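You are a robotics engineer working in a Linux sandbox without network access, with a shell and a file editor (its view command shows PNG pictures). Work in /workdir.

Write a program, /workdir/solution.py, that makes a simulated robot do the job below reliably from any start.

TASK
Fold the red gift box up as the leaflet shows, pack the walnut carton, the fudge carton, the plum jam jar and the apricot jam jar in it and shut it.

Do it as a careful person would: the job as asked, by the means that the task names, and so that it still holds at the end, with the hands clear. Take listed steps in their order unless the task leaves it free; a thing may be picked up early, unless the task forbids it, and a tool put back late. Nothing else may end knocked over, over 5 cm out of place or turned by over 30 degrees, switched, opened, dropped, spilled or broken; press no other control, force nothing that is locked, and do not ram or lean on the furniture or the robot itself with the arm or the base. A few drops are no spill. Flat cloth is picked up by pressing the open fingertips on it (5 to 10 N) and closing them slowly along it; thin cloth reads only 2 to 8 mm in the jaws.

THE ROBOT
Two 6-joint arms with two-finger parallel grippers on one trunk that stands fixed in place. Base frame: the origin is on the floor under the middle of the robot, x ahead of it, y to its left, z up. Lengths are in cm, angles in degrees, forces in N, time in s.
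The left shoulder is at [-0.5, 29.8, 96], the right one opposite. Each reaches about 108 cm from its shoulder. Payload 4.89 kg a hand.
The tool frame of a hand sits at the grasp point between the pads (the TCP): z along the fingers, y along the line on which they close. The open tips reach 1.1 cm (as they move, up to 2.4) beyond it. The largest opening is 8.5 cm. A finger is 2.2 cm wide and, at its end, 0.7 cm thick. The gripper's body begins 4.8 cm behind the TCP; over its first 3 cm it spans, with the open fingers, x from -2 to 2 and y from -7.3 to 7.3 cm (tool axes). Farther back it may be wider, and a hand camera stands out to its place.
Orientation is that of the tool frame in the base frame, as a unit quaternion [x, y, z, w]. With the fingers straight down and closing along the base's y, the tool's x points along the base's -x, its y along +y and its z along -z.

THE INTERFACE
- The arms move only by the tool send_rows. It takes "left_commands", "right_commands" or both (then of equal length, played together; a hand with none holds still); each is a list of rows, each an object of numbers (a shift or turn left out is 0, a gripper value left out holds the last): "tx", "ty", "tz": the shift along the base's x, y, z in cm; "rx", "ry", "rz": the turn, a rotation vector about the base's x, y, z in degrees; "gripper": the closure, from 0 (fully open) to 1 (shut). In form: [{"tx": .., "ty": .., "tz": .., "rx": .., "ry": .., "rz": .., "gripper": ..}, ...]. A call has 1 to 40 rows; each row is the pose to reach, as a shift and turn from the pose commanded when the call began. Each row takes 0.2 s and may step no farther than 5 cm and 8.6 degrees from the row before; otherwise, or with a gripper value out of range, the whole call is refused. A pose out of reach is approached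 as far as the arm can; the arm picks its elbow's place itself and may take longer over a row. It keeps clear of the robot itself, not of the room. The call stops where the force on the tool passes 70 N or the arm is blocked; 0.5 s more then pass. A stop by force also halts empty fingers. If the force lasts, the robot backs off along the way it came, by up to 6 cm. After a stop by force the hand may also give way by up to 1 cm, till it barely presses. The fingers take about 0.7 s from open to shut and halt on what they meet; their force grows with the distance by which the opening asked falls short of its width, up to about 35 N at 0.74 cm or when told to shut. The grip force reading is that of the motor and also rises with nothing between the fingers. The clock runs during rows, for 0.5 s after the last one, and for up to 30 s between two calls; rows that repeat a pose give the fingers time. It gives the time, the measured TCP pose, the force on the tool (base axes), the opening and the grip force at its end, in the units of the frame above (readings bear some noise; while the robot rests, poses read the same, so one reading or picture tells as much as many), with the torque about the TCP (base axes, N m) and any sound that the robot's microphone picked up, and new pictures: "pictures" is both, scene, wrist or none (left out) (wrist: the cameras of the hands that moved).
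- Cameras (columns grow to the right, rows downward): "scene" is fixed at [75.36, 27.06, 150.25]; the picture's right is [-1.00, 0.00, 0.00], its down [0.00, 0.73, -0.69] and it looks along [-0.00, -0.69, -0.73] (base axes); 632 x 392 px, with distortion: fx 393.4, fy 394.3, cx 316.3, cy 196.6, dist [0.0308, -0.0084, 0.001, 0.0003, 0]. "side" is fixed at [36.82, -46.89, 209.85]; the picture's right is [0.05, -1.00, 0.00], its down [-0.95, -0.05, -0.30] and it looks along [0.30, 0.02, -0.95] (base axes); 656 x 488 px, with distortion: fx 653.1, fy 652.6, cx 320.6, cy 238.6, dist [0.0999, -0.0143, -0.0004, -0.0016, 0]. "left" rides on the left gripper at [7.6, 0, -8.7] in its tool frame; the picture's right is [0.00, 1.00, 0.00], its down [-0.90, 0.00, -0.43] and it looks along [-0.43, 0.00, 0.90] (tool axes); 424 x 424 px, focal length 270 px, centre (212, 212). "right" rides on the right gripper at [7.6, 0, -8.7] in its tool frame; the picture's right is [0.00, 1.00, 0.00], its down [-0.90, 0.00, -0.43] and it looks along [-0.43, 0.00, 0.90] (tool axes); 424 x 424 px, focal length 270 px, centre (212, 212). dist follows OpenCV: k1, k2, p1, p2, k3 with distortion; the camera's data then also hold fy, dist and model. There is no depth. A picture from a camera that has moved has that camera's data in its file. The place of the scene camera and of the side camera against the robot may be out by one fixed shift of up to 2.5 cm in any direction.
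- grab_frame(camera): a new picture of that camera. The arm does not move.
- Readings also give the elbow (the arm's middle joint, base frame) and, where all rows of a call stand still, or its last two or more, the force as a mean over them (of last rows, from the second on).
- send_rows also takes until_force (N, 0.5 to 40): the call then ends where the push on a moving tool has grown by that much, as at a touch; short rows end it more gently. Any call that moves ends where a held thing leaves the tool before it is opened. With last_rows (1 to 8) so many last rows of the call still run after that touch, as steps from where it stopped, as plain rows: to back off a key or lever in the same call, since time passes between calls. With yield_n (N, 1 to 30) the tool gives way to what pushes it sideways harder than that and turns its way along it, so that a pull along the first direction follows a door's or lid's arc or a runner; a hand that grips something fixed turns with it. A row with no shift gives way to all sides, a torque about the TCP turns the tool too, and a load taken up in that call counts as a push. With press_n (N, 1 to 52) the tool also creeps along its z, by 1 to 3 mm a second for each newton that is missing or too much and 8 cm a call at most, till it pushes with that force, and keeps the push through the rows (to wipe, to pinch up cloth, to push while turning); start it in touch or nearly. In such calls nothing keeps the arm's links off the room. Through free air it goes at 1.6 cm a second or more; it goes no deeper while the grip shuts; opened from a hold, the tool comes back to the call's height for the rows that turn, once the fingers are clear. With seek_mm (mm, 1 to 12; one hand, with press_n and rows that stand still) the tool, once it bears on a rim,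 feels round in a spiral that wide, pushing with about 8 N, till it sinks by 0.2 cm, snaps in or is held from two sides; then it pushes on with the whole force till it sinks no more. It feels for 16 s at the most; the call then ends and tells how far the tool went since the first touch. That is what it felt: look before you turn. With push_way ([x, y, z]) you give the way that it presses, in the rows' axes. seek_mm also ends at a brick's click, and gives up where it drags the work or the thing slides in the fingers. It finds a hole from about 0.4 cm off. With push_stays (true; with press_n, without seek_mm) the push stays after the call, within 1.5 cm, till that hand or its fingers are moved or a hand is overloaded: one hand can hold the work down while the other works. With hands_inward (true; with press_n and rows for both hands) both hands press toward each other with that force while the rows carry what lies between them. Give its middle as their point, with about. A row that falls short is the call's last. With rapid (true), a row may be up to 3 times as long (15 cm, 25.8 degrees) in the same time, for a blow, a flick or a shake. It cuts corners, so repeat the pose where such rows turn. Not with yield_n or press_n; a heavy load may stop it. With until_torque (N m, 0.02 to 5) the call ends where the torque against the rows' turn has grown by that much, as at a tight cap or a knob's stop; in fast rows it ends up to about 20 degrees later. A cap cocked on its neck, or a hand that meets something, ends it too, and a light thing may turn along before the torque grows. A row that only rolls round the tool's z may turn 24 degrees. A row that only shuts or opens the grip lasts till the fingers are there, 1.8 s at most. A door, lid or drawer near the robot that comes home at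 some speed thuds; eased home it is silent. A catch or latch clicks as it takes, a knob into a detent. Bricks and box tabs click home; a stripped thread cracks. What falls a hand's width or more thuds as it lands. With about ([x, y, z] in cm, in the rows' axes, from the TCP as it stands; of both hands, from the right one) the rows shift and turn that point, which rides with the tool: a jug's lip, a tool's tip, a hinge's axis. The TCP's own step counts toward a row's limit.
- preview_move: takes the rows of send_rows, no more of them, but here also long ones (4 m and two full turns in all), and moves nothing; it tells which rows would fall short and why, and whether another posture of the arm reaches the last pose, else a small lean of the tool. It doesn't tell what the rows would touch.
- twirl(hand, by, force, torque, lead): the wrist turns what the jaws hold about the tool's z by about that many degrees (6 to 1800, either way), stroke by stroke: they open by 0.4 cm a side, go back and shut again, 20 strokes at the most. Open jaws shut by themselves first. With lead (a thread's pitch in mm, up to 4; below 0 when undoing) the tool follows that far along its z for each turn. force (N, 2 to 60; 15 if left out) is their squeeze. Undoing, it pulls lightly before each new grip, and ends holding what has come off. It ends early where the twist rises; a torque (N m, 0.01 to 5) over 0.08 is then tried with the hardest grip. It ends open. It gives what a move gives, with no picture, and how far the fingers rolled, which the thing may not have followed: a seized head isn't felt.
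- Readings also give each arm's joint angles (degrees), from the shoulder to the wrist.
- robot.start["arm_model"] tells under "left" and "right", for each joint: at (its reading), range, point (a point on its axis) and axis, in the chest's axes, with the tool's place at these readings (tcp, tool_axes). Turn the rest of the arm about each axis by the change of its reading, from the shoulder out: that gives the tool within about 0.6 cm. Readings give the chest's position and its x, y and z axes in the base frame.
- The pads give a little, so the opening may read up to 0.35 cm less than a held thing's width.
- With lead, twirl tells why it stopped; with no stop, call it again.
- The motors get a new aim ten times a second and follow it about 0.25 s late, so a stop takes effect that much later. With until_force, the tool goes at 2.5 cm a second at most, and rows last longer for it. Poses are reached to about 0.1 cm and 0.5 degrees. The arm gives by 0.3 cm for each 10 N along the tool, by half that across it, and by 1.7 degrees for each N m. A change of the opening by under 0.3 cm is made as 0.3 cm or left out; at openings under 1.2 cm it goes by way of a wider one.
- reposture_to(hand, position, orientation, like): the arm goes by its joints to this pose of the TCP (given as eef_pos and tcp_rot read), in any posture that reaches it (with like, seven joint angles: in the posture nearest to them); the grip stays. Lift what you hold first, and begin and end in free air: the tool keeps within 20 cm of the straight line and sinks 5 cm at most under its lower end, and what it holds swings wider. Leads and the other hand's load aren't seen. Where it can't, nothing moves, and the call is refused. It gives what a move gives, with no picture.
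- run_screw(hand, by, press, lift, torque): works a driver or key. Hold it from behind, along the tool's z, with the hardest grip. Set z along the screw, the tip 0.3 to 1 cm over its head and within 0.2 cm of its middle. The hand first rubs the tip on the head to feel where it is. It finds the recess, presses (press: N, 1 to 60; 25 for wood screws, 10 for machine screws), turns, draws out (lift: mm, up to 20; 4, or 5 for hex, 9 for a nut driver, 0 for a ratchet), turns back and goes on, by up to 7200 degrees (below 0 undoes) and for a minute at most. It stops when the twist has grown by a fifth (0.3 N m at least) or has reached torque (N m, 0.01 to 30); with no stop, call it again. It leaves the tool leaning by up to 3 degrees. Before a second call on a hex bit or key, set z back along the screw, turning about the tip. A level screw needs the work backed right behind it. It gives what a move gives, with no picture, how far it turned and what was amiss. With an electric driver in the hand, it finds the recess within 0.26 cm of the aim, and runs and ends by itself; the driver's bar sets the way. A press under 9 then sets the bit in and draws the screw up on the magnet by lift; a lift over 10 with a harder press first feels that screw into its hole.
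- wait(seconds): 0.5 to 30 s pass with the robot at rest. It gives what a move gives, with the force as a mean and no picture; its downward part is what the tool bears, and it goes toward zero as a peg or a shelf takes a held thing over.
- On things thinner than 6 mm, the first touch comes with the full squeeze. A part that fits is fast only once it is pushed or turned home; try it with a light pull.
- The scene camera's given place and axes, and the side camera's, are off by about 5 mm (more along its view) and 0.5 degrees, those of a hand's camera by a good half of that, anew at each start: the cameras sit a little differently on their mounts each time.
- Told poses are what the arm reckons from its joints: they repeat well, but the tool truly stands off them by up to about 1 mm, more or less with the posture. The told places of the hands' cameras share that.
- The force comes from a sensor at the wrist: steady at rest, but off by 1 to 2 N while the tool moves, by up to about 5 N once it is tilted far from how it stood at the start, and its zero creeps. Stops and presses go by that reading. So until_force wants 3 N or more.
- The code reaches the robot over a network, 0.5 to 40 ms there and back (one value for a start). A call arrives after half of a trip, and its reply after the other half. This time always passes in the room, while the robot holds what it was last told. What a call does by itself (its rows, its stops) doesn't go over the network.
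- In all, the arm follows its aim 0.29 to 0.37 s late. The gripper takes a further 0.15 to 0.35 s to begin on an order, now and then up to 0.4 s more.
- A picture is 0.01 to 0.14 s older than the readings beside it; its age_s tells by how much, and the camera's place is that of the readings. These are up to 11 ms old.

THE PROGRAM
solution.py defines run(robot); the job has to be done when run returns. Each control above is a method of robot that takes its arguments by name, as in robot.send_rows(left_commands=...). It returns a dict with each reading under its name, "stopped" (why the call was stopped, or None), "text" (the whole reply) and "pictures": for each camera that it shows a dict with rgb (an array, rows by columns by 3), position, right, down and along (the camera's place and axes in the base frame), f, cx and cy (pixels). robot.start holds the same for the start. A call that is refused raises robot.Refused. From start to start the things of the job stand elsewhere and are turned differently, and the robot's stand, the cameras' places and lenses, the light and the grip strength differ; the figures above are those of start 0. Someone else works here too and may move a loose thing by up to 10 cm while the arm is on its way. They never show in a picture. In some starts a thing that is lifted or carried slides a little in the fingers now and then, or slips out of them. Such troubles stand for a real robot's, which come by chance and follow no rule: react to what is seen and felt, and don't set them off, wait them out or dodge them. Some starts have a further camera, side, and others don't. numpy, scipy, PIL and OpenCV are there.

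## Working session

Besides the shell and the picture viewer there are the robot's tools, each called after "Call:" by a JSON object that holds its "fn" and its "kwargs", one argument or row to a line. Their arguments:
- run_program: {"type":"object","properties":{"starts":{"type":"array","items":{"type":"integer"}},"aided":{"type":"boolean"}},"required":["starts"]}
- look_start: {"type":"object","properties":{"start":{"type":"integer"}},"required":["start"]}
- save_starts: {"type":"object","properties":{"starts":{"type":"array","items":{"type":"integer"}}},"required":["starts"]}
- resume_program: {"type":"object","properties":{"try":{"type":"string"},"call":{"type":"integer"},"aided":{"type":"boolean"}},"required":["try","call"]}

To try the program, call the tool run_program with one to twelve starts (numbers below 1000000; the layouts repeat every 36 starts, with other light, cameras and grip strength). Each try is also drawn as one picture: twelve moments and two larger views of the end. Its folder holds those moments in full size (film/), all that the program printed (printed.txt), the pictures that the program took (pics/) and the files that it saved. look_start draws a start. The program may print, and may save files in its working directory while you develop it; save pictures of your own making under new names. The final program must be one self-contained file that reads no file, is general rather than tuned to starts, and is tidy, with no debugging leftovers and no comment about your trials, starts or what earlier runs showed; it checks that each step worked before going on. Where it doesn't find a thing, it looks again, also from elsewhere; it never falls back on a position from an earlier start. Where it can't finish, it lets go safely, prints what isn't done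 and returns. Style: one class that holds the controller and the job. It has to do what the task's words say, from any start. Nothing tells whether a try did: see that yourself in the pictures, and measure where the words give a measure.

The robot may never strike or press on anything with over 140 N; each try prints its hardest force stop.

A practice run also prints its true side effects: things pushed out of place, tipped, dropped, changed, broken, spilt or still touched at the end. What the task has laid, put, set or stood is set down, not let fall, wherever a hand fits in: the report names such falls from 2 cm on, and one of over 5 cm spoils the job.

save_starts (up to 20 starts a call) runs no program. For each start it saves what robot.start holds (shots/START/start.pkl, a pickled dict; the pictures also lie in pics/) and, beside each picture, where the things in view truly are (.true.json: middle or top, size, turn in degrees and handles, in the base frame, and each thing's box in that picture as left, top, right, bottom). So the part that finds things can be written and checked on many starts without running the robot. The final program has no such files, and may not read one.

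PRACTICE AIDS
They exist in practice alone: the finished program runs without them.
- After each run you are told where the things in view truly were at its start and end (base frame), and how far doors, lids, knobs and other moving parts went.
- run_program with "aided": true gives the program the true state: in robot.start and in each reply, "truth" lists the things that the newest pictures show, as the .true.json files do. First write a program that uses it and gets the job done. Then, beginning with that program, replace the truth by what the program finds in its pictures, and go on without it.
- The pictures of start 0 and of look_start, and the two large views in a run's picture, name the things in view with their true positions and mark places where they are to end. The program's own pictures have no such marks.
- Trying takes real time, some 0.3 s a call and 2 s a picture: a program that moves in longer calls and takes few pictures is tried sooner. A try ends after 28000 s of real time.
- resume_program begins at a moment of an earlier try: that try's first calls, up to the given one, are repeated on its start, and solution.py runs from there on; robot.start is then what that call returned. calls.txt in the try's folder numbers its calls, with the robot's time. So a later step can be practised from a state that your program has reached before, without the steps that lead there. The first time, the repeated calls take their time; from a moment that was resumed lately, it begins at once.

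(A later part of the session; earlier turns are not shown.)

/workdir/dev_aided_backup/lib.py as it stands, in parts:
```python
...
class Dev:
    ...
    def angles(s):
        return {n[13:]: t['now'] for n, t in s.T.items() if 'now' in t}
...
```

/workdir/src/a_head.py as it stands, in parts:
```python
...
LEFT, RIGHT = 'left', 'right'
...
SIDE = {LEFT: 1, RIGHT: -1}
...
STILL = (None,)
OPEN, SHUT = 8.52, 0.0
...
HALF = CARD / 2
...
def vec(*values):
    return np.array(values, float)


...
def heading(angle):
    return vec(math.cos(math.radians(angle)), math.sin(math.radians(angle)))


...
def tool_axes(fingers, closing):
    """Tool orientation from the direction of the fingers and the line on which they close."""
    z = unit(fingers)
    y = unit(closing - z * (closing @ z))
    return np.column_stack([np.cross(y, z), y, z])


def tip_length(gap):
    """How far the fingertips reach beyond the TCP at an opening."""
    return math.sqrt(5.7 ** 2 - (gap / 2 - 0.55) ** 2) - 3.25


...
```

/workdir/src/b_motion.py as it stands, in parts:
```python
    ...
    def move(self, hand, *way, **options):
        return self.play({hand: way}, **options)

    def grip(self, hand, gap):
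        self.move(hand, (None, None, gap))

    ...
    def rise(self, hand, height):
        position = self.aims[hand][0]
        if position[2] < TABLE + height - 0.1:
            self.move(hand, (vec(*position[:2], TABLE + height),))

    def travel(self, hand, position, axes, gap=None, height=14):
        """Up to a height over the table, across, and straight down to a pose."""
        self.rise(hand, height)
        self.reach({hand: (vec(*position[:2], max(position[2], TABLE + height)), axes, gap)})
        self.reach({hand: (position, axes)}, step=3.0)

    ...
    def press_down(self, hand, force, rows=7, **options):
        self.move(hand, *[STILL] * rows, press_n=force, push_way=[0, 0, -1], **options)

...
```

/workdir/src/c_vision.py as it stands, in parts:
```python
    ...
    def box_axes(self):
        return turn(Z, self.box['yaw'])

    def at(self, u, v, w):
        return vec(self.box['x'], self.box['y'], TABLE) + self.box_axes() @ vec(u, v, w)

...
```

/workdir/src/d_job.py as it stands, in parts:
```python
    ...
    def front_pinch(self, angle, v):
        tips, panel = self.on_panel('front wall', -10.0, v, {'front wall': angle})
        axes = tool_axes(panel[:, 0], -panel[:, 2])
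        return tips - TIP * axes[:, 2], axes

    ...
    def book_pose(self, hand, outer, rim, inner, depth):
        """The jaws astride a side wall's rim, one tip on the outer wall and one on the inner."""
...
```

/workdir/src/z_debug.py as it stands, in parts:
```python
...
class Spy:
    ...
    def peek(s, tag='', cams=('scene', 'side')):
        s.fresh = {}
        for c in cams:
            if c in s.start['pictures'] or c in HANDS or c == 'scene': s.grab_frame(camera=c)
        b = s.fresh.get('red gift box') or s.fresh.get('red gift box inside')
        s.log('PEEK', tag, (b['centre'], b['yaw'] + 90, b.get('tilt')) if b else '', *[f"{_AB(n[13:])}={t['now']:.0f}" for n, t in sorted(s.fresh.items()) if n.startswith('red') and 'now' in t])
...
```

```bash
cd /workdir && awk '/^#(21[5-9]|22[0-9]|23[0-9]|24[0-9]|25[0-9]|26[0-9]) /' runs/050_start44/log.txt | cut -c1-210
```

```text
#215 367s   .  l[3] [ 69.49 -18.9   88.02] F[-1.8  1.2 -0.1] g4.4 
#216 368s   .  l[2] [ 69.47 -18.89  96.02] F[-1.6  1.   0.3] g4.4 
#217 370s   .  r[2] [ 64.6  -37.38  95.96] F[0.  0.3 0.1] g0.0 
#218 373s   .  l[12] [ 68.4   -7.7  103.21] F[-1.8  1.8  0.7] g8.52 r[12] [ 68.36 -39.06 103.2 ] F[-0.3  0.  -0.8] g8.52 
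#220 373s SEE 0.95 [ 68.39 -23.29  -0.78] ([68.4, -23.2], -1.0) fw=63/61 lfe=60/60 lbe=66/63 liw=14/15 rfe=60/60 rbe=66/63 riw=16/16
#220 373s > crease_back_wall
#221 376s   .  l[12] [ 66.94 -20.28  93.04] F[-1.9  1.3  0.7] g0.84 
#222 378s   .  l[7] [ 66.95 -20.22  77.42] F[-1.6  1.4  0.5] g0.84 
#223 380s   . {'press_n': 40, 'push_stays': True} l[7] [ 67.1  -20.23  76.94] F[-6.5  6.4 38.5] g0.8 
#224 384s   .  r[12] [ 81.34 -34.34  90.05] F[ 0.2 -0.3  0.5] g0.0 (lF[-6.  6. 38.]) 
#225 386s   .  r[3] [ 81.34 -34.34  90.05] F[0.1 0.  0.6] g0.0 (lF[-6.  6. 38.]) 
#226 386s   .  r[2] [ 81.34 -34.19  89.93] F[0.  0.2 0.3] g0.0 (lF[-6.  6. 38.]) 
#227 388s   .  r[6] [ 81.65 -34.32  77.56] F[ 8.5 -2.5  3.7] g0.0 (lF[-6.  6. 38.]) 
#228 390s   .  r[3] [ 81.64 -34.33  77.55] F[ 8.7 -1.9  3.7] g0.0 (lF[-6.  6. 38.]) 
#229 390s   .  r[2] [ 81.16 -34.16  77.25] F[ 3.8 -1.   1.3] g0.0 (lF[-6.  6. 38.]) 
#230 392s   .  r[3] [ 81.16 -34.13  77.2 ] F[ 3.  -1.1  2.1] g0.0 (lF[-6.  6. 38.]) 
#231 393s   .  r[2] [ 81.22 -34.15  77.4 ] F[0.  0.6 1. ] g0.0 (lF[-6.  6. 38.]) 
#232 394s   .  r[3] [ 81.23 -34.17  77.41] F[0.  0.2 0.9] g0.0 (lF[-6.  6. 38.]) 
#233 395s   .  r[2] [ 81.36 -34.22  77.42] F[0.3 0.8 0.4] g0.0 (lF[-6.  6. 38.]) 
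#234 398s   .  r[12] [ 71.58 -34.07  82.63] F[0.1 0.8 0. ] g0.0 (lF[-6.  6. 39.]) 
#235 406s   . {'seconds': 8} (lF[-6.  6. 38.]) 
#236 408s   .  r[2] [ 70.53 -35.09  86.67] F[ 0.3  0.5 -0.2] g0.0 (lF[-7.  6. 39.]) 
#237 410s   .  r[3] [ 68.65 -40.97  92.57] F[-0.1  0.7 -0.1] g0.0 (lF[-7.  5. 38.]) 
#238 411s   .  l[2] [ 67.06 -20.27  76.97] F[-2.1  1.6 14. ] g0.72 
#239 412s   .  l[5] [ 66.9  -20.26  92.33] F[-1.7  1.7  0.2] g0.72 
#240 413s   .  l[1] [ 66.94 -20.29  95.38] F[-1.9  1.4  0.3] g0.72 
#241 415s   .  r[1] [ 68.58 -41.12  95.9 ] F[-0.2  1.3 -0.1] g0.0 
#242 418s   .  l[13] [ 68.32  -7.65 102.55] F[-2.3  1.2  0.1] g8.52 r[13] [ 68.51 -38.94 103.1 ] F[-0.3 -0.4 -0.5] g8.52 
#243 419s   .  l[3] [ 68.31  -7.66 102.54] F[-2.3  1.5  0.2] g8.52 
#244 420s   .  l[2] [ 68.46  -7.69 103.18] F[-1.5  1.4  0.5] g8.52 
#246 420s SEE 0.95 [ 68.4  -23.32  -1.04] ([68.4, -23.3], -1.0) fw=63/60 lfe=60/60 lbe=66/63 liw=14/15 rfe=58/60 rbe=56/53 riw=16/16
#246 420s > crease_back_wall
#247 424s   .  l[12] [ 67.03 -20.3   92.95] F[-1.7  1.1  0.2] g0.88 
#248 426s   .  l[7] [ 67.02 -20.28  77.36] F[-1.6  1.5  0.6] g0.88 
#249 428s   . {'press_n': 40, 'push_stays': True} l[7] [ 67.13 -20.31  76.94] F[-6.3  4.6 38.9] g0.8 
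#250 432s   .  r[12] [ 81.34 -34.29  89.93] F[-0.3  0.5  0.5] g0.0 (lF[-7.  4. 40.]) 
#251 434s   .  r[6] [ 81.34 -34.3   77.49] F[0.7 0.  0.8] g0.0 (lF[-7.  4. 40.]) 
#252 437s   .  r[11] [ 71.52 -34.15  82.65] F[ 0.3  0.2 -0.1] g0.0 (lF[-6.  5. 40.]) 
#253 445s   . {'seconds': 8} (lF[-7.  4. 40.]) 
#254 446s   .  r[2] [ 70.55 -35.14  86.65] F[-0.1  0.7 -0.3] g0.0 (lF[-6.  5. 40.]) 
#255 448s   .  r[3] [ 68.45 -41.15  92.62] F[0.  0.9 0.3] g0.0 (lF[-6.  4. 40.]) 
#256 448s   .  l[2] [ 67.06 -20.33  76.98] F[-2.8  2.  13.7] g0.72 
#257 450s   .  l[5] [ 66.96 -20.22  92.31] F[-1.7  1.1  0.9] g0.76 
#258 451s   .  l[1] [ 66.96 -20.25  95.25] F[-1.8  0.8  0. ] g0.76 
#259 453s   .  r[1] [ 68.54 -41.12  95.98] F[-0.1  0.5  0. ] g0.0 
#260 456s   .  l[13] [ 68.38  -7.67 102.5 ] F[-2.2  1.2  0.2] g8.52 r[13] [ 68.51 -39.   103.15] F[ 0.2 -0.5 -0.7] g8.52 
#261 457s   .  l[3] [ 68.38  -7.67 102.5 ] F[-2.2  1.   0.2] g8.52 
#262 458s   .  l[2] [ 68.4   -7.65 103.18] F[-1.5  1.8  0.2] g8.52 
#264 458s SEE 0.81 [ 68.5  -23.36  -1.07] ([68.5, -23.3], -1.0) fw=70/60 bw=1/9 lfe=60/60 lbe=66/63 low=4/0 liw=14/15 rfe=58/59 rbe=59/56 row=4/0 riw=14/16
#264 458s > crease_back_wall
#265 461s   .  l[12] [ 67.04 -20.29  92.99] F[-1.9  1.3  1.2] g0.92 
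#266 463s   .  l[7] [ 67.03 -20.26  77.35] F[-1.9  1.1  0.9] g0.92 
#267 465s   . {'press_n': 40, 'push_stays': True} l[7] [ 67.2  -20.29  76.93] F[-7.9  5.  40.6] g0.84 
#268 468s   .  r[12] [ 81.36 -34.32  90.04] F[-0.4 -0.2  0.7] g0.0 (lF[-7.  5. 40.]) 
#269 470s   .  r[6] [ 81.71 -34.43  78.02] F[ 9.1 -1.9  6.2] g0.0 (lF[-8.  4. 40.]) 
```

```bash
cd /workdir && awk '/^#(30[7-9]|31[0-9]|32[0-9]|33[0-9]) /' runs/050_start27/log.txt | cut -c1-260; echo;  awk '/^#(329|33[0-9]|34[0-9]) /' runs/050_start44/log.txt | cut -c1-260
```

```text
#307 559s SEE 0.94 [ 68.57 -23.33  -0.12] ([68.7, -23.3], 0.0) fw=55/53 bw=40 lfe=65/64 lbe=64/62 low=53/53 liw=17/16 rfe=64/62 rbe=65/63 row=51/52 riw=19/16
#307 559s > make_tray
#307 559s > stand_walls_up
#308 563s   .  r[14] [ 56.43 -28.75  91.98] F[-0.2 -0.5  0.3] g4.23 
#309 564s   .  r[5] [ 56.42 -28.75  82.51] F[-0.3  0.5  0.6] g4.23 
#310 566s   .  r[2] [ 58.76 -28.76  79.24] F[-1.1  0.1  1. ] g4.23 
#311 568s   .  r[1] [ 58.77 -28.77  79.26] F[-0.3  0.6  2. ] g0.28 
#312 570s   .  r[8] [ 62.15 -28.8   80.5 ] F[-0.1 -1.   1.3] g0.28 
#313 573s   .  l[12] [ 75.61 -12.58  89.99] F[ 0.1  0.7 -0.7] g7.03 
#314 575s   .  l[5] [ 75.6  -12.59  80.57] F[-0.1  0.5  0. ] g7.03 
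#315 578s   .  l[7] [ 68.21 -13.86  82.01] F[-0.9  1.   6.2] g7.17 
#316 581s   . {'press_n': 20, 'push_stays': True} l[7] [ 68.16 -13.94  81.9 ] F[-6.   1.3 20.8] g7.2 
#317 582s   .  r[1] [ 62.04 -28.77  80.49] F[-0.5 -0.9 -0.1] g2.49 (lF[-5.  1. 20.]) 
#318 584s   .  r[4] [ 62.05 -28.79  94.02] F[-0.1  0.  -0.5] g2.49 (lF[-5.  1. 20.]) 
#318 584s > roll_side right
#319 588s   .  r[15] [ 69.93 -49.08  92.04] F[ 0.4 -2.6 -1. ] g5.29 (lF[-5.  1. 20.]) 
#320 590s   .  r[6] [ 69.9  -49.03  79.34] F[ 0.6 -2.5 -0.5] g5.29 (lF[-4.  0. 20.]) 
#321 598s   .  r[36] [ 70.1  -31.33  78.83] F[-1.1 -0.5  2.2] g3.64 (lF[-7.  2. 21.]) 
#322 600s   .  r[2] [ 69.97 -32.46  78.45] F[ 0.1 -0.3  0.2] g1.6 STOP stopped in row 2 (left hand): the held thing left the tool; the commanded pose is now the 
#322 600s LEFT-TOOL
#323 601s   .  r[1] [ 70.1  -32.49  78.4 ] F[ 1.  -0.8  0.7] g1.51 
#324 602s   .  r[7] [ 69.12 -32.66  78.98] F[-0.2  1.4 -0.7] g1.48 STOP stopped in row 4 (right hand): the held thing left the tool; the commanded pose is now the
#324 602s LEFT-TOOL
#325 605s   .  r[4] [ 68.7  -32.8   79.22] F[-0.2 -1.6 -0.2] g0.95 
#326 608s   . {'press_n': 50} r[14] [ 68.7  -32.76  78.22] F[-4.4  0.  51.1] g0.92 
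#326 608s !! roll_side the tabs of the right wall did not click
#326 608s > let_go
#327 610s   .  l[1] [ 68.42 -13.78  80.25] F[ 4.5  0.6 14.4] g8.15 (rF[-5. -1. 43.]) 
#328 611s   .  l[2] [ 68.25 -13.79  81.07] F[2.1 0.7 3.7] g8.48 (rF[-5. -1. 43.]) 
#329 614s   .  l[6] [ 68.33 -13.77 101.82] F[-0.2  0.6 -0.7] g8.51 (rF[-5. -1. 42.]) 
#330 617s   .  l[13] [ 55.02  24.99 103.75] F[ 0.2 -0.1 -0.1] g8.51 (rF[-3. -0. 38.]) 
#331 618s   .  l[3] [ 55.03  24.97 103.75] F[ 0.   0.2 -0.1] g8.51 (rF[-4. -1. 42.]) 
#332 620s   .  l[2] [ 55.05  25.05 103.99] F[ 0.9  0.3 -0.7] g8.51 (rF[-3. -1. 42.]) 
#333 622s   .  r[1] [ 68.81 -32.83  77.87] F[ 0.2 -0.4  5.8] g2.44 
#334 623s   .  r[2] [ 68.7  -32.79  77.72] F[ 1.4 -1.2  8.8] g2.44 
#335 625s   .  r[7] [ 68.69 -32.81 101.66] F[-1.2 -0.6 -0.8] g2.52 
#336 627s   .  r[8] [ 57.95 -55.01 103.66] F[-0.1 -0.6 -0.3] g8.48 
#337 629s   .  r[3] [ 57.97 -55.01 103.66] F[-0.1 -0.2 -0.4] g8.48 
#338 630s   .  r[2] [ 57.99 -55.02 104.02] F[-0.1 -0.1 -0.5] g8.48 

#329 586s SEE 0.96 [ 68.36 -23.45  -2.13] ([68.3, -23.4], -2.0) fw=52/50 bw=41 lfe=67/67 lbe=67/65 low=54/53 lr=-5/1 liw=11/4 rfe=64/62 rbe=64/61 row=52/52 rr=4/1 riw=17/16
#329 586s > make_tray
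#329 586s > stand_walls_up
#330 590s   .  r[14] [ 55.7  -28.53  92.06] F[ 0.4  0.7 -0.1] g4.24 
#331 591s   .  r[5] [ 55.71 -28.52  82.28] F[-0.2  0.6 -0.3] g4.24 
#332 592s   .  r[2] [ 58.19 -28.6   79.1 ] F[-0.4  0.5 -0.4] g4.24 
#333 594s   .  r[1] [ 58.19 -28.6   79.1 ] F[ 0.2  1.2 -0.8] g0.28 
#334 596s   .  r[8] [ 61.78 -28.75  80.47] F[-0.4 -0.3  2.6] g0.28 
#335 599s   .  l[12] [ 75.82 -12.96  90.03] F[-0.8 -0.3  0.2] g7.0 
#336 601s   .  l[5] [ 75.84 -12.96  80.65] F[-0.5 -0.1  0.7] g7.04 
#337 604s   .  l[7] [ 68.44 -14.01  82.29] F[ 1.4 -0.2 10.7] g6.2 
#338 606s   . {'press_n': 20, 'push_stays': True} l[7] [ 68.42 -14.04  82.  ] F[-2.9 -0.8 17.8] g7.16 
#339 608s   .  r[1] [ 61.79 -28.71  80.47] F[ 0.1 -0.1  0.3] g2.48 (lF[-5. -1. 20.]) 
#340 609s   .  r[4] [ 61.72 -28.77  94.08] F[0.8 0.1 0.1] g2.48 (lF[-5. -1. 20.]) 
#340 609s > roll_side right
#341 613s   .  r[15] [ 68.87 -49.23  92.1 ] F[-1.4  0.1 -4.2] g5.28 (lF[-5. -0. 20.]) 
#342 615s   .  r[6] [ 68.83 -49.2   79.35] F[-0.9 -0.1 -3.2] g5.28 (lF[-5. -1. 19.]) 
#343 622s   .  r[36] [ 69.53 -31.49  78.75] F[0.2 1.5 4.8] g3.64 (lF[-2. -2. 18.]) 
#344 624s   .  r[2] [ 69.48 -32.53  78.55] F[-0.2  0.7  3.9] g1.44 (lF[-3. -2. 18.]) 
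#345 626s   .  r[7] [ 68.08 -32.92  79.52] F[-1.2  1.   2.5] g0.32 (lF[-5.  1. 20.]) 
#346 630s   . {'press_n': 50} r[14] [ 67.98 -32.89  78.64] F[-7.6  1.9 45. ] g0.32 (lF[-9.  0. 20.]) 
#346 630s !! roll_side the tabs of the right wall did not click
#346 630s > let_go
#347 636s   .  l[1] [ 68.18 -14.1   81.07] F[-7.6 -0.8 10.9] g8.68 (rF[-6.  2. 41.]) 
#348 636s   .  l[2] [ 68.25 -13.92  81.98] F[-2.9  0.4 -1.5] g8.48 (rF[-6.  2. 41.]) 
#349 638s   .  l[6] [ 68.32 -13.85 102.  ] F[-0.2  0.1 -0.5] g8.52 (rF[-6.  2. 40.]) 
```

```bash
cd /workdir; cat tools/build.py
```

```text
"""build.py [final] | build.py resume RUN CALL 'code'"""
import sys,pickle,py_compile
S=lambda n:open(f'/workdir/src/{n}.py').read()
src=''.join(S(n) for n in('a_head','b_motion','c_vision','d_job'))
import re,ast,builtins,symtable
init=src[src.index('def __init__'):]; init=init[:init.index('\n\n')]
known=set(re.findall(r'    def (\w+)',src))|set(re.findall(r'self\.(\w+) =',init)); used=set(re.findall(r'self\.(\w+)',src))
if used-known: sys.exit(f'UNKNOWN ATTR {used-known}')
if known-used-{'run','__init__'}: print('unused:',{k for k in known-used-{'run','__init__'} if len(re.findall(r'\b'+k+r'\b',src))<2})
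def walk(t):
    yield from (x.get_name() for x in t.get_symbols() if x.is_global() and x.is_referenced())
    for c in t.get_children(): yield from walk(c)
top=symtable.symtable(src,'s','exec'); g={x.get_name() for x in top.get_symbols() if x.is_assigned() or x.is_imported() or x.is_namespace()}
ref=set(walk(top))
if ref-g-set(dir(builtins)): sys.exit(f'UNKNOWN NAME {ref-g-set(dir(builtins))}')
if g-ref-{'run'}: print('unused globals:',g-ref-{'run'})
if sys.argv[1:2]==['resume']:
    st=pickle.load(open(f'/workdir/runs/{sys.argv[2]}/states.pkl','rb')); c=int(sys.argv[3])
    src+=f"\nRESUME={dict(call=c,state=st[max(k for k in st if k<=c)],code=sys.argv[4])!r}\n"
if sys.argv[1:2]!=['final']: src+=S('z_debug')
open('/workdir/solution.py','w').write(src); py_compile.compile('/workdir/solution.py',doraise=True)
```

```bash
cd /workdir && cat > dev/x1.py <<'EOF'
r.peek('before')
hand=RIGHT
cs=((30, 3, 18, 4.0), (50, 5, 20, 4.5), (65, 15, 28, 5.2), (72, 22, 34, 5.5), (78, 30, 40, 5.6),
            (84, 35, 48, 5.6), (88, 40, 55, 5.6), (90, 47, 61, 5.6), (91, 54, 68, 5.6), (91, 61, 75, 5.6),
            (91, 68, 82, 5.5), (91, 74, 90, 5.3), (91, 78, 96, 5.0))
way=[g.book_pose(hand,*c) for c in cs]
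position, axes, gap = way[0]
g.travel(hand, position + g.box_axes() @ Y * 4 * SIDE[hand], axes, gap, 18)
for c,w in zip(cs,way):
    g.move(hand,w,step=1.0,twist=5.0)
    r.peek(str(c)+' gap %.1f'%w[2],cams=('scene',))
EOF
python3 tools/build.py resume 050_start44 340 "$(cat dev/x1.py)"; ls runs/050_start44/pics | tail -5
```

```text
unused: set()
354_right.png
374_left.json
374_left.png
375_right.json
375_right.png
```

Call:
{"fn": "resume_program", "kwargs": {
  "try": "050_start44",
  "call": 340,
  "aided": true
}}

```text
start 44: the program ran to its end; ended at 632 s after 29 calls; force stops 0; side effects: gift left front ear is still touched; gift lid is still touched; gift right dust is still touched; gift right back ear is still touched; gift left back ear is still touched; gift left dust is still touched; picture: runs/051_start44/film.png
truly, at the start (base frame, cm): red gift box middle [73.9, -27.1, 74.1], turned -86.0 degrees; walnut carton middle [95.7, -5.0, 75.1], turned -100.0 degrees; red gift box inside top [74.3, -27.1, 74.3], turned -86.0 degrees; fudge carton middle [90.4, -54.8, 75.1], turned -83.0 degrees; plum jam jar middle [87.0, 1.2, 76.0], turned -74.0 degrees; apricot jam jar middle [84.7, -65.2, 76.0], turned -66.0 degrees; red gift box right front ear middle [65.4, -39.9, 74.1], turned to -0.0 degrees (shut 90.0, open 0.0); red gift box front wall middle [64.5, -27.7, 74.1], turned to 0.0 degrees (shut 90.0, open 0.0); red gift box right wall top middle [75.0, -43.8, 74.1], turned to 0.0 degrees (shut 90.0, open 0.0); red gift box right outer wall middle [74.8, -40.2, 74.1], turned to 0.0 degrees (shut 90.0, open 0.0); red gift box right inner wall middle [75.2, -47.4, 74.1], turned to 0.0 degrees (shut 90.0, open 0.0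); jar lid middle [72.5, 12.0, 75.3], turned 0.0 degrees; red gift box left inner wall middle [72.6, -6.8, 74.1], turned to 0.0 degrees (shut 90.0, open 0.0); red gift box left front ear middle [63.8, -15.5, 74.1], turned to -0.0 degrees (shut 90.0, open 0.0); red gift box left wall top middle [72.8, -10.3, 74.1], turned to 0.0 degrees (shut 90.0, open 0.0); red gift box right back ear middle [84.0, -38.7, 74.1], turned to 0.0 degrees (shut 90.0, open 0.0)
truly, at the end (base frame, cm): red gift box middle [68.4, -23.4, 74.2], turned -92.0 degrees; walnut carton middle [64.9, -69.0, 75.1], turned -90.0 degrees; red gift box inside top [68.8, -23.4, 74.3], turned -92.0 degrees; fudge carton middle [90.4, -54.8, 75.1], turned -83.0 degrees; plum jam jar middle [65.2, -77.9, 76.0], turned -100.0 degrees; apricot jam jar middle [84.7, -65.2, 76.0], turned -66.0 degrees; red gift box right back ear middle [71.4, -33.1, 77.3], turned to 88.2 degrees (shut 90.0, open 0.0); red gift box right front ear middle [64.7, -33.2, 77.2], turned to 79.8 degrees (shut 90.0, open 0.0); red gift box left front ear middle [65.5, -13.7, 77.2], turned to 88.1 degrees (shut 90.0, open 0.0); red gift box left back ear middle [72.2, -14.0, 77.3], turned to 88.8 degrees (shut 90.0, open 0.0); red gift box right outer wall middle [67.9, -36.5, 74.2], turned to 0.7 degrees (shut 90.0, open 0.0); red gift box left outer wall middle [68.9, -11.0, 76.2], turned to 39.3 degrees (shut 90.0, open 0.0); red gift box left wall top middle [69.0, -8.2, 78.6], turned to 1.2 degrees (shut 90.0, open 0.0); red gift box right wall top middle [67.7, -40.0, 74.6], turned to 57.5 degrees (shut 90.0, open 0.0); red gift box right inner wall middle [67.7, -40.9, 78.0], turned to 18.6 degrees (shut 90.0, open 0.0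); red gift box left inner wall middle [69.2, -5.6, 81.0], turned to 3.3 degrees (shut 90.0, open 0.0)
truly, parts that move: red gift box right front ear turns from 90 (shut) to 0 (open) degrees: -0 at the start, -0 to 103.7 on the way, 79.8 at the end; red gift box front wall turns from 90 (shut) to 0 (open) degrees: 0 at the start, 0 to 104.4 on the way, 90.4 at the end; red gift box right wall top turns from 90 (shut) to 0 (open) degrees: 0 at the start, -0.1 to 76 on the way, 57.5 at the end; red gift box right outer wall turns from 90 (shut) to 0 (open) degrees: 0 at the start, -0.1 to 97.5 on the way, 0.7 at the end; red gift box right inner wall turns from 90 (shut) to 0 (open) degrees: 0 at the start, 0 to 40.9 on the way, 18.6 at the end; red gift box left inner wall turns from 90 (shut) to 0 (open) degrees: 0 at the start, 0 to 39.3 on the way, 3.3 at the end; red gift box left front ear turns from 90 (shut) to 0 (open) degrees: -0 at the start, -0 to 108.8 on the way, 88.1 at the end; red gift box left wall top turns from 90 (shut) to 0 (open) degrees: 0 at the start, -0.2 to 9.2 on the way, 1.2 at the end
```

```bash
cd /workdir && cut -c1-200 runs/051_start44/log.txt; ls runs/051_start44/pics runs/051_start44/film
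```

```text
#341 0s PEEK before ([68.3, -23.4, 74.2], -2.0, 0) bw=88 fw=90 lbe=88 lfe=85 liw=3 lw=0 low=35 lr=1 lid=-1 t=0
#342 613s   .  r[15] [ 68.95 -49.21  92.01] F[-1.5  0.4 -4.3] g5.28 (lF[-5. -0. 20.]) 
#343 615s   .  r[6] [ 68.87 -49.15  79.3 ] F[-0.8 -0.5 -3.2] g5.28 (lF[-5. -1. 20.]) 
#344 616s   .  r[4] [ 69.06 -45.17  79.29] F[-1.4 -0.8 -3.2] g5.28 (lF[-5. -1. 19.]) 
#345 616s PEEK (30, 3, 18, 4.0) gap 5.3 ([68.3, -23.4, 74.2], -2.0, 0) lbe=88 lfe=86 liw=3 lw=-0 low=35 lr=1 rbe=63 riw=16 row=9 rr=1
#346 618s   .  r[5] [ 69.19 -42.29  82.56] F[-0.8 -3.9 -3.4] g5.36 (lF[-2.  3. 21.]) 
#347 618s PEEK (50, 5, 20, 4.5) gap 5.3 ([68.3, -23.4, 74.5], -2.0, 2) lbe=88 lfe=86 liw=3 lw=-0 low=39 lr=1 rbe=63 riw=39 row=11 rr=14
#348 620s   .  r[5] [ 69.34 -37.74  84.27] F[-0.5 -2.2 -2.8] g5.32 (lF[-3.  1. 21.]) 
#349 620s PEEK (65, 15, 28, 5.2) gap 5.3 ([68.3, -23.4, 74.4], -2.0, 2) lbe=90 lfe=89 liw=3 lw=-0 low=39 lr=1 rbe=63 riw=38 rw=-1 rr=76
#350 621s   .  r[3] [ 69.43 -35.02  84.07] F[-1.6 -2.1 -2.7] g5.32 (lF[-5. -1. 20.]) 
#351 621s PEEK (72, 22, 34, 5.5) gap 5.3 ([68.3, -23.4, 74.2], -2.0, 0) lbe=89 lfe=88 liw=3 lw=-0 low=39 lr=1 rbe=75 rfe=78 riw=36 rw=-1
#352 622s   .  r[4] [ 69.55 -33.35  82.94] F[-0.5 -2.2 -0.9] g7.04 (lF[-5.  0. 20.]) 
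#353 622s PEEK (78, 30, 40, 5.6) gap 7.0 ([68.4, -23.4, 74.1], -2.0, 0) lbe=89 lfe=88 liw=3 lw=-0 low=39 lr=1 rbe=78 rfe=78 riw=37 rw=-1
#354 624s   .  r[4] [ 69.52 -32.03  82.49] F[-0.3 -3.9 -0.1] g6.76 (lF[-4. -2. 19.]) 
#355 624s PEEK (84, 35, 48, 5.6) gap 6.7 ([68.4, -23.4, 74.2], -2.0, 0) lbe=89 lfe=88 liw=3 lw=-1 low=39 lr=1 rbe=79 rfe=79 riw=37 rw=-2
#356 625s   .  r[3] [ 69.61 -31.08  81.99] F[-0.9 -3.1  0.7] g6.4 (lF[-4. -2. 19.]) 
#357 625s PEEK (88, 40, 55, 5.6) gap 6.4 ([68.4, -23.4, 74.2], -2.0, 0) lbe=89 lfe=88 liw=3 lw=-1 low=39 lr=1 rbe=84 rfe=81 riw=37 rw=-2
#358 626s   .  r[3] [ 69.6  -30.52  81.34] F[ 0.2 -0.5  0.8] g6.0 (lF[-4. -0. 19.]) 
#359 626s PEEK (90, 47, 61, 5.6) gap 6.0 ([68.4, -23.4, 74.2], -2.0, 0) lbe=89 lfe=88 liw=3 lw=-1 low=39 lr=1 rbe=86 rfe=80 rw=-2 row=6
#360 627s   .  r[2] [ 69.59 -30.52  80.22] F[-0.2 -0.8  1. ] g5.52 (lF[-4. -1. 19.]) 
#361 627s PEEK (91, 54, 68, 5.6) gap 5.5 ([68.4, -23.4, 74.2], -2.0, 0) bw=90 lbe=89 lfe=88 liw=3 lw=-1 low=39 lr=1 rbe=89 rfe=80 row=6
#362 628s   .  r[2] [ 69.57 -30.97  79.28] F[-0.8  0.2  1.2] g4.64 (lF[-4.  1. 20.]) 
#363 628s PEEK (91, 61, 75, 5.6) gap 4.7 ([68.4, -23.4, 74.1], -2.0, 0) bw=90 lbe=89 lfe=88 liw=3 lw=-1 low=39 lr=1 rbe=89 rfe=80 row=6
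#364 630s   .  r[1] [ 69.55 -31.48  78.54] F[-1.5  0.1  1. ] g3.64 (lF[-3.  0. 19.]) 
#365 630s PEEK (91, 68, 82, 5.5) gap 3.6 ([68.4, -23.4, 74.1], -2.0, 0) bw=90 lbe=89 lfe=88 liw=3 lw=-1 low=39 lr=1 rbe=89 rfe=80 row=1
#366 631s   .  r[1] [ 69.51 -32.14  78.27] F[-0.8  0.   1.2] g2.36 (lF[-3.  0. 19.]) 
#367 631s PEEK (91, 74, 90, 5.3) gap 2.3 ([68.4, -23.4, 74.1], -2.0, 0) lbe=89 lfe=88 liw=3 low=39 lr=1 rbe=88 rfe=80 riw=19 row=1 rr=58
#368 632s   .  r[1] [ 69.5  -32.6   78.34] F[-1.   0.4 -0.4] g1.44 (lF[-3.  0. 19.]) 
#369 632s PEEK (91, 78, 96, 5.0) gap 1.4 ([68.4, -23.4, 74.2], -2.0, 0) lbe=89 lfe=88 liw=3 low=39 lr=1 rbe=88 rfe=80 riw=19 row=1 rr=58
runs/051_start44/film:
00_0s.png
01_39s.png
02_85s.png
03_122s.png
04_206s.png
05_293s.png
06_451s.png
07_609s.png
08_621s.png
09_625s.png
10_630s.png
11_632s.png

runs/051_start44/pics:
389_scene.json
389_scene.png
393_scene.json
393_scene.png
395_scene.json
395_scene.png
397_scene.json
397_scene.png
399_scene.json
399_scene.png
401_scene.json
401_scene.png
403_scene.json
403_scene.png
405_scene.json
405_scene.png
407_scene.json
407_scene.png
409_scene.json
409_scene.png
411_scene.json
411_scene.png
413_scene.json
413_scene.png
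415_scene.json
415_scene.png
417_scene.json
417_scene.png
```

```bash
cd /workdir && python3 - <<'EOF'
from PIL import Image
import glob
fs=sorted(glob.glob('runs/051_start44/pics/*_scene.png'))[:4]
ims=[Image.open(f).crop((230,130,430,300)).resize((600,510),Image.LANCZOS) for f in fs[:2]]
o=Image.new('RGB',(1200,510))
for i,m in enumerate(ims): o.paste(m,(600*i,0))
o.save('view/a.png'); print(Image.open(fs[0]).size)
EOF
```

```text
(632, 392)
```

View /workdir/view/a.png

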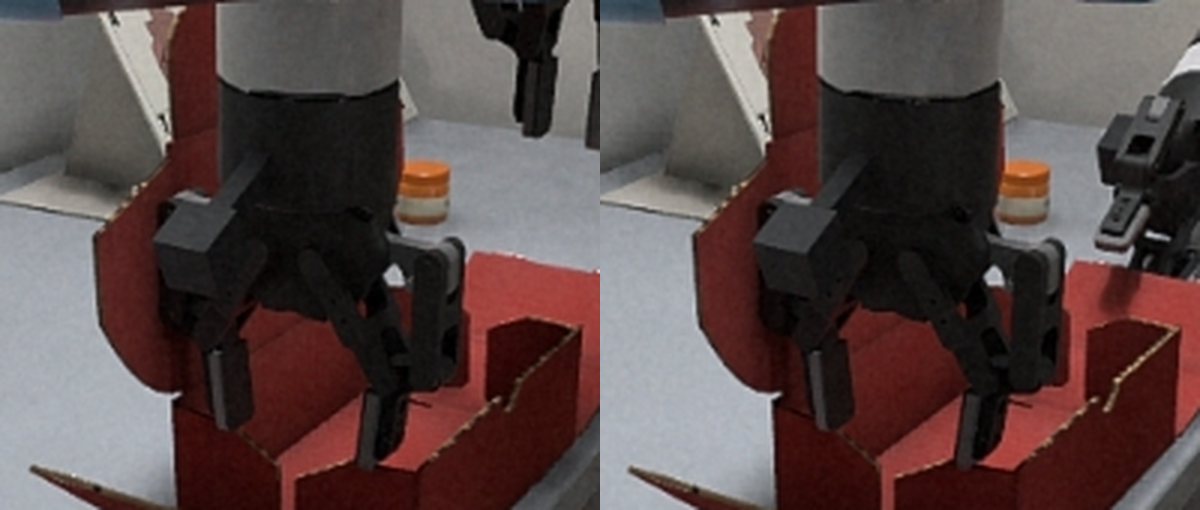

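```bash
cd /workdir && cat > dev/x1.py <<'EOF'
r.peek('before')
self=g
v=-5.5
now = max(self.box['front wall'], 45)
position, axes = self.front_pinch(now, v)
self.travel(RIGHT, position - 4 * axes[:, 2], axes, 4.3, 18)
self.move(RIGHT, (position,), STILL)
self.grip(RIGHT, SHUT)
for a in (58,64,70,76,82,88):
    self.move(RIGHT, self.front_pinch(a, v)); r.peek('fw%d'%a,cams=('scene','left'))
way = []; hand=LEFT; angles=(self.box['back wall'] + 7, 116); gap=7.0; lean=0; inset=1.25
for angle in np.linspace(*angles, int((angles[1] - angles[0]) / 8)):
    forward, up = heading(np.interp(angle, [60, 110], [0, lean]))
    fingers, closing = vec(up, 0, -forward), vec(forward, 0, up)
    u, w = vec(6.15, HALF) + 6.55 * heading(angle)
    v = (10.75 - np.interp(angle, [65, 105], [0, inset])) * SIDE[hand]
    place = vec(u, v, w) - tip_length(gap) * fingers + (-gap / 2 if gap else 0.47) * closing
    way.append((self.at(*place), self.box_axes() @ tool_axes(fingers, closing * SIDE[hand])))
self.travel(hand, *way[0], gap, 16)
for w in way[1:]:
    self.move(hand,w); r.peek('draw',cams=('scene','right'))
self.press_down(LEFT, 20, push_stays=True)
self.grip(RIGHT, 2.5)
self.rise(RIGHT, 20)
r.peek('held',cams=('scene','right'))
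axes=self.box_axes() @ tool_axes(-Z,-X)
def tips(v,w): return self.at(-0.7,-v,w+tip_length(5)),axes,5.0
self.travel(RIGHT,*tips(14.3,8),20)
self.move(RIGHT,tips(13.0,4.6),tips(10.6,4.6),STILL,STILL,step=1.0)
r.peek('tucked',cams=('scene','right'))
self.rise(RIGHT,20)
r.peek('released',cams=('scene','right'))
EOF
python3 tools/build.py resume 050_start44 329 "$(cat dev/x1.py)"
```

```text
unused: set()
```

Call:
{"fn": "resume_program", "kwargs": {
  "try": "050_start44",
  "call": 329,
  "aided": true
}}

```text
start 44: the program ran to its end; ended at 625 s after 61 calls; force stops 0; side effects: gift left front ear is still touched; gift left back ear is still touched; gift left dust is still touched; picture: runs/052_start44/film.png
truly, at the start (base frame, cm): red gift box middle [73.9, -27.1, 74.1], turned -86.0 degrees; walnut carton middle [95.7, -5.0, 75.1], turned -100.0 degrees; red gift box inside top [74.3, -27.1, 74.3], turned -86.0 degrees; fudge carton middle [90.4, -54.8, 75.1], turned -83.0 degrees; plum jam jar middle [87.0, 1.2, 76.0], turned -74.0 degrees; apricot jam jar middle [84.7, -65.2, 76.0], turned -66.0 degrees; red gift box right front ear middle [65.4, -39.9, 74.1], turned to -0.0 degrees (shut 90.0, open 0.0); red gift box front wall middle [64.5, -27.7, 74.1], turned to 0.0 degrees (shut 90.0, open 0.0); red gift box right wall top middle [75.0, -43.8, 74.1], turned to 0.0 degrees (shut 90.0, open 0.0); red gift box right outer wall middle [74.8, -40.2, 74.1], turned to 0.0 degrees (shut 90.0, open 0.0); red gift box right inner wall middle [75.2, -47.4, 74.1], turned to 0.0 degrees (shut 90.0, open 0.0); jar lid middle [72.5, 12.0, 75.3], turned 0.0 degrees; red gift box left inner wall middle [72.6, -6.8, 74.1],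 turned to 0.0 degrees (shut 90.0, open 0.0); red gift box left front ear middle [63.8, -15.5, 74.1], turned to -0.0 degrees (shut 90.0, open 0.0); red gift box left wall top middle [72.8, -10.3, 74.1], turned to 0.0 degrees (shut 90.0, open 0.0); red gift box right back ear middle [84.0, -38.7, 74.1], turned to 0.0 degrees (shut 90.0, open 0.0)
truly, at the end (base frame, cm): red gift box middle [68.3, -23.4, 74.2], turned -92.0 degrees; walnut carton middle [64.9, -69.0, 75.1], turned -90.0 degrees; red gift box inside top [68.7, -23.4, 74.4], turned -92.0 degrees; fudge carton middle [90.4, -54.8, 75.1], turned -83.0 degrees; plum jam jar middle [65.2, -77.9, 76.0], turned -100.0 degrees; apricot jam jar middle [84.7, -65.2, 76.0], turned -66.0 degrees; red gift box left front ear middle [65.4, -13.6, 77.3], turned to 86.9 degrees (shut 90.0, open 0.0); red gift box left back ear middle [72.2, -14.0, 77.4], turned to 90.2 degrees (shut 90.0, open 0.0); red gift box left outer wall middle [68.8, -10.8, 76.1], turned to 36.2 degrees (shut 90.0, open 0.0); red gift box left wall top middle [68.9, -7.9, 78.2], turned to 1.2 degrees (shut 90.0, open 0.0); red gift box left lid wing middle [75.8, -12.4, 86.8], turned to -1.0 degrees (shut 90.0, open 0.0); red gift box left inner wall middle [69.0, -5.2, 80.5], turned to 3.4 degrees (shut 90.0, open 0.0); red gift box right lid wing middle [75.0, -34.7, 87.0], turned to -1.3 degrees (shut 90.0, open 0.0); red gift box front wall middle [62.2, -23.1, 77.5], turned to 91.0 degrees (shut 90.0, open 0.0); red gift box back wall middle [74.6, -23.6, 77.5], turned to 88.4 degrees (shut 90.0, open 0.0); red gift box lid middle [75.3, -23.5, 86.8], turned to -4.8 degrees (shut 90.0, open 0.0)
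truly, parts that move: red gift box right front ear turns from 90 (shut) to 0 (open) degrees: -0 at the start, -0 to 103.7 on the way, 92.8 at the end; red gift box front wall turns from 90 (shut) to 0 (open) degrees: 0 at the start, 0 to 104.4 on the way, 91 at the end; red gift box right wall top turns from 90 (shut) to 0 (open) degrees: 0 at the start, -0.1 to 8.1 on the way, 1.1 at the end; red gift box right outer wall turns from 90 (shut) to 0 (open) degrees: 0 at the start, -0.1 to 97.5 on the way, 38.7 at the end; red gift box right inner wall turns from 90 (shut) to 0 (open) degrees: 0 at the start, 0 to 40.9 on the way, 15.8 at the end; red gift box left inner wall turns from 90 (shut) to 0 (open) degrees: 0 at the start, 0 to 39.3 on the way, 3.4 at the end; red gift box left front ear turns from 90 (shut) to 0 (open) degrees: -0 at the start, -0 to 108.8 on the way, 86.9 at the end; red gift box left wall top turns from 90 (shut) to 0 (open) degrees: 0 at the start, -0.2 to 9.2 on the way, 1.2 at the end
```

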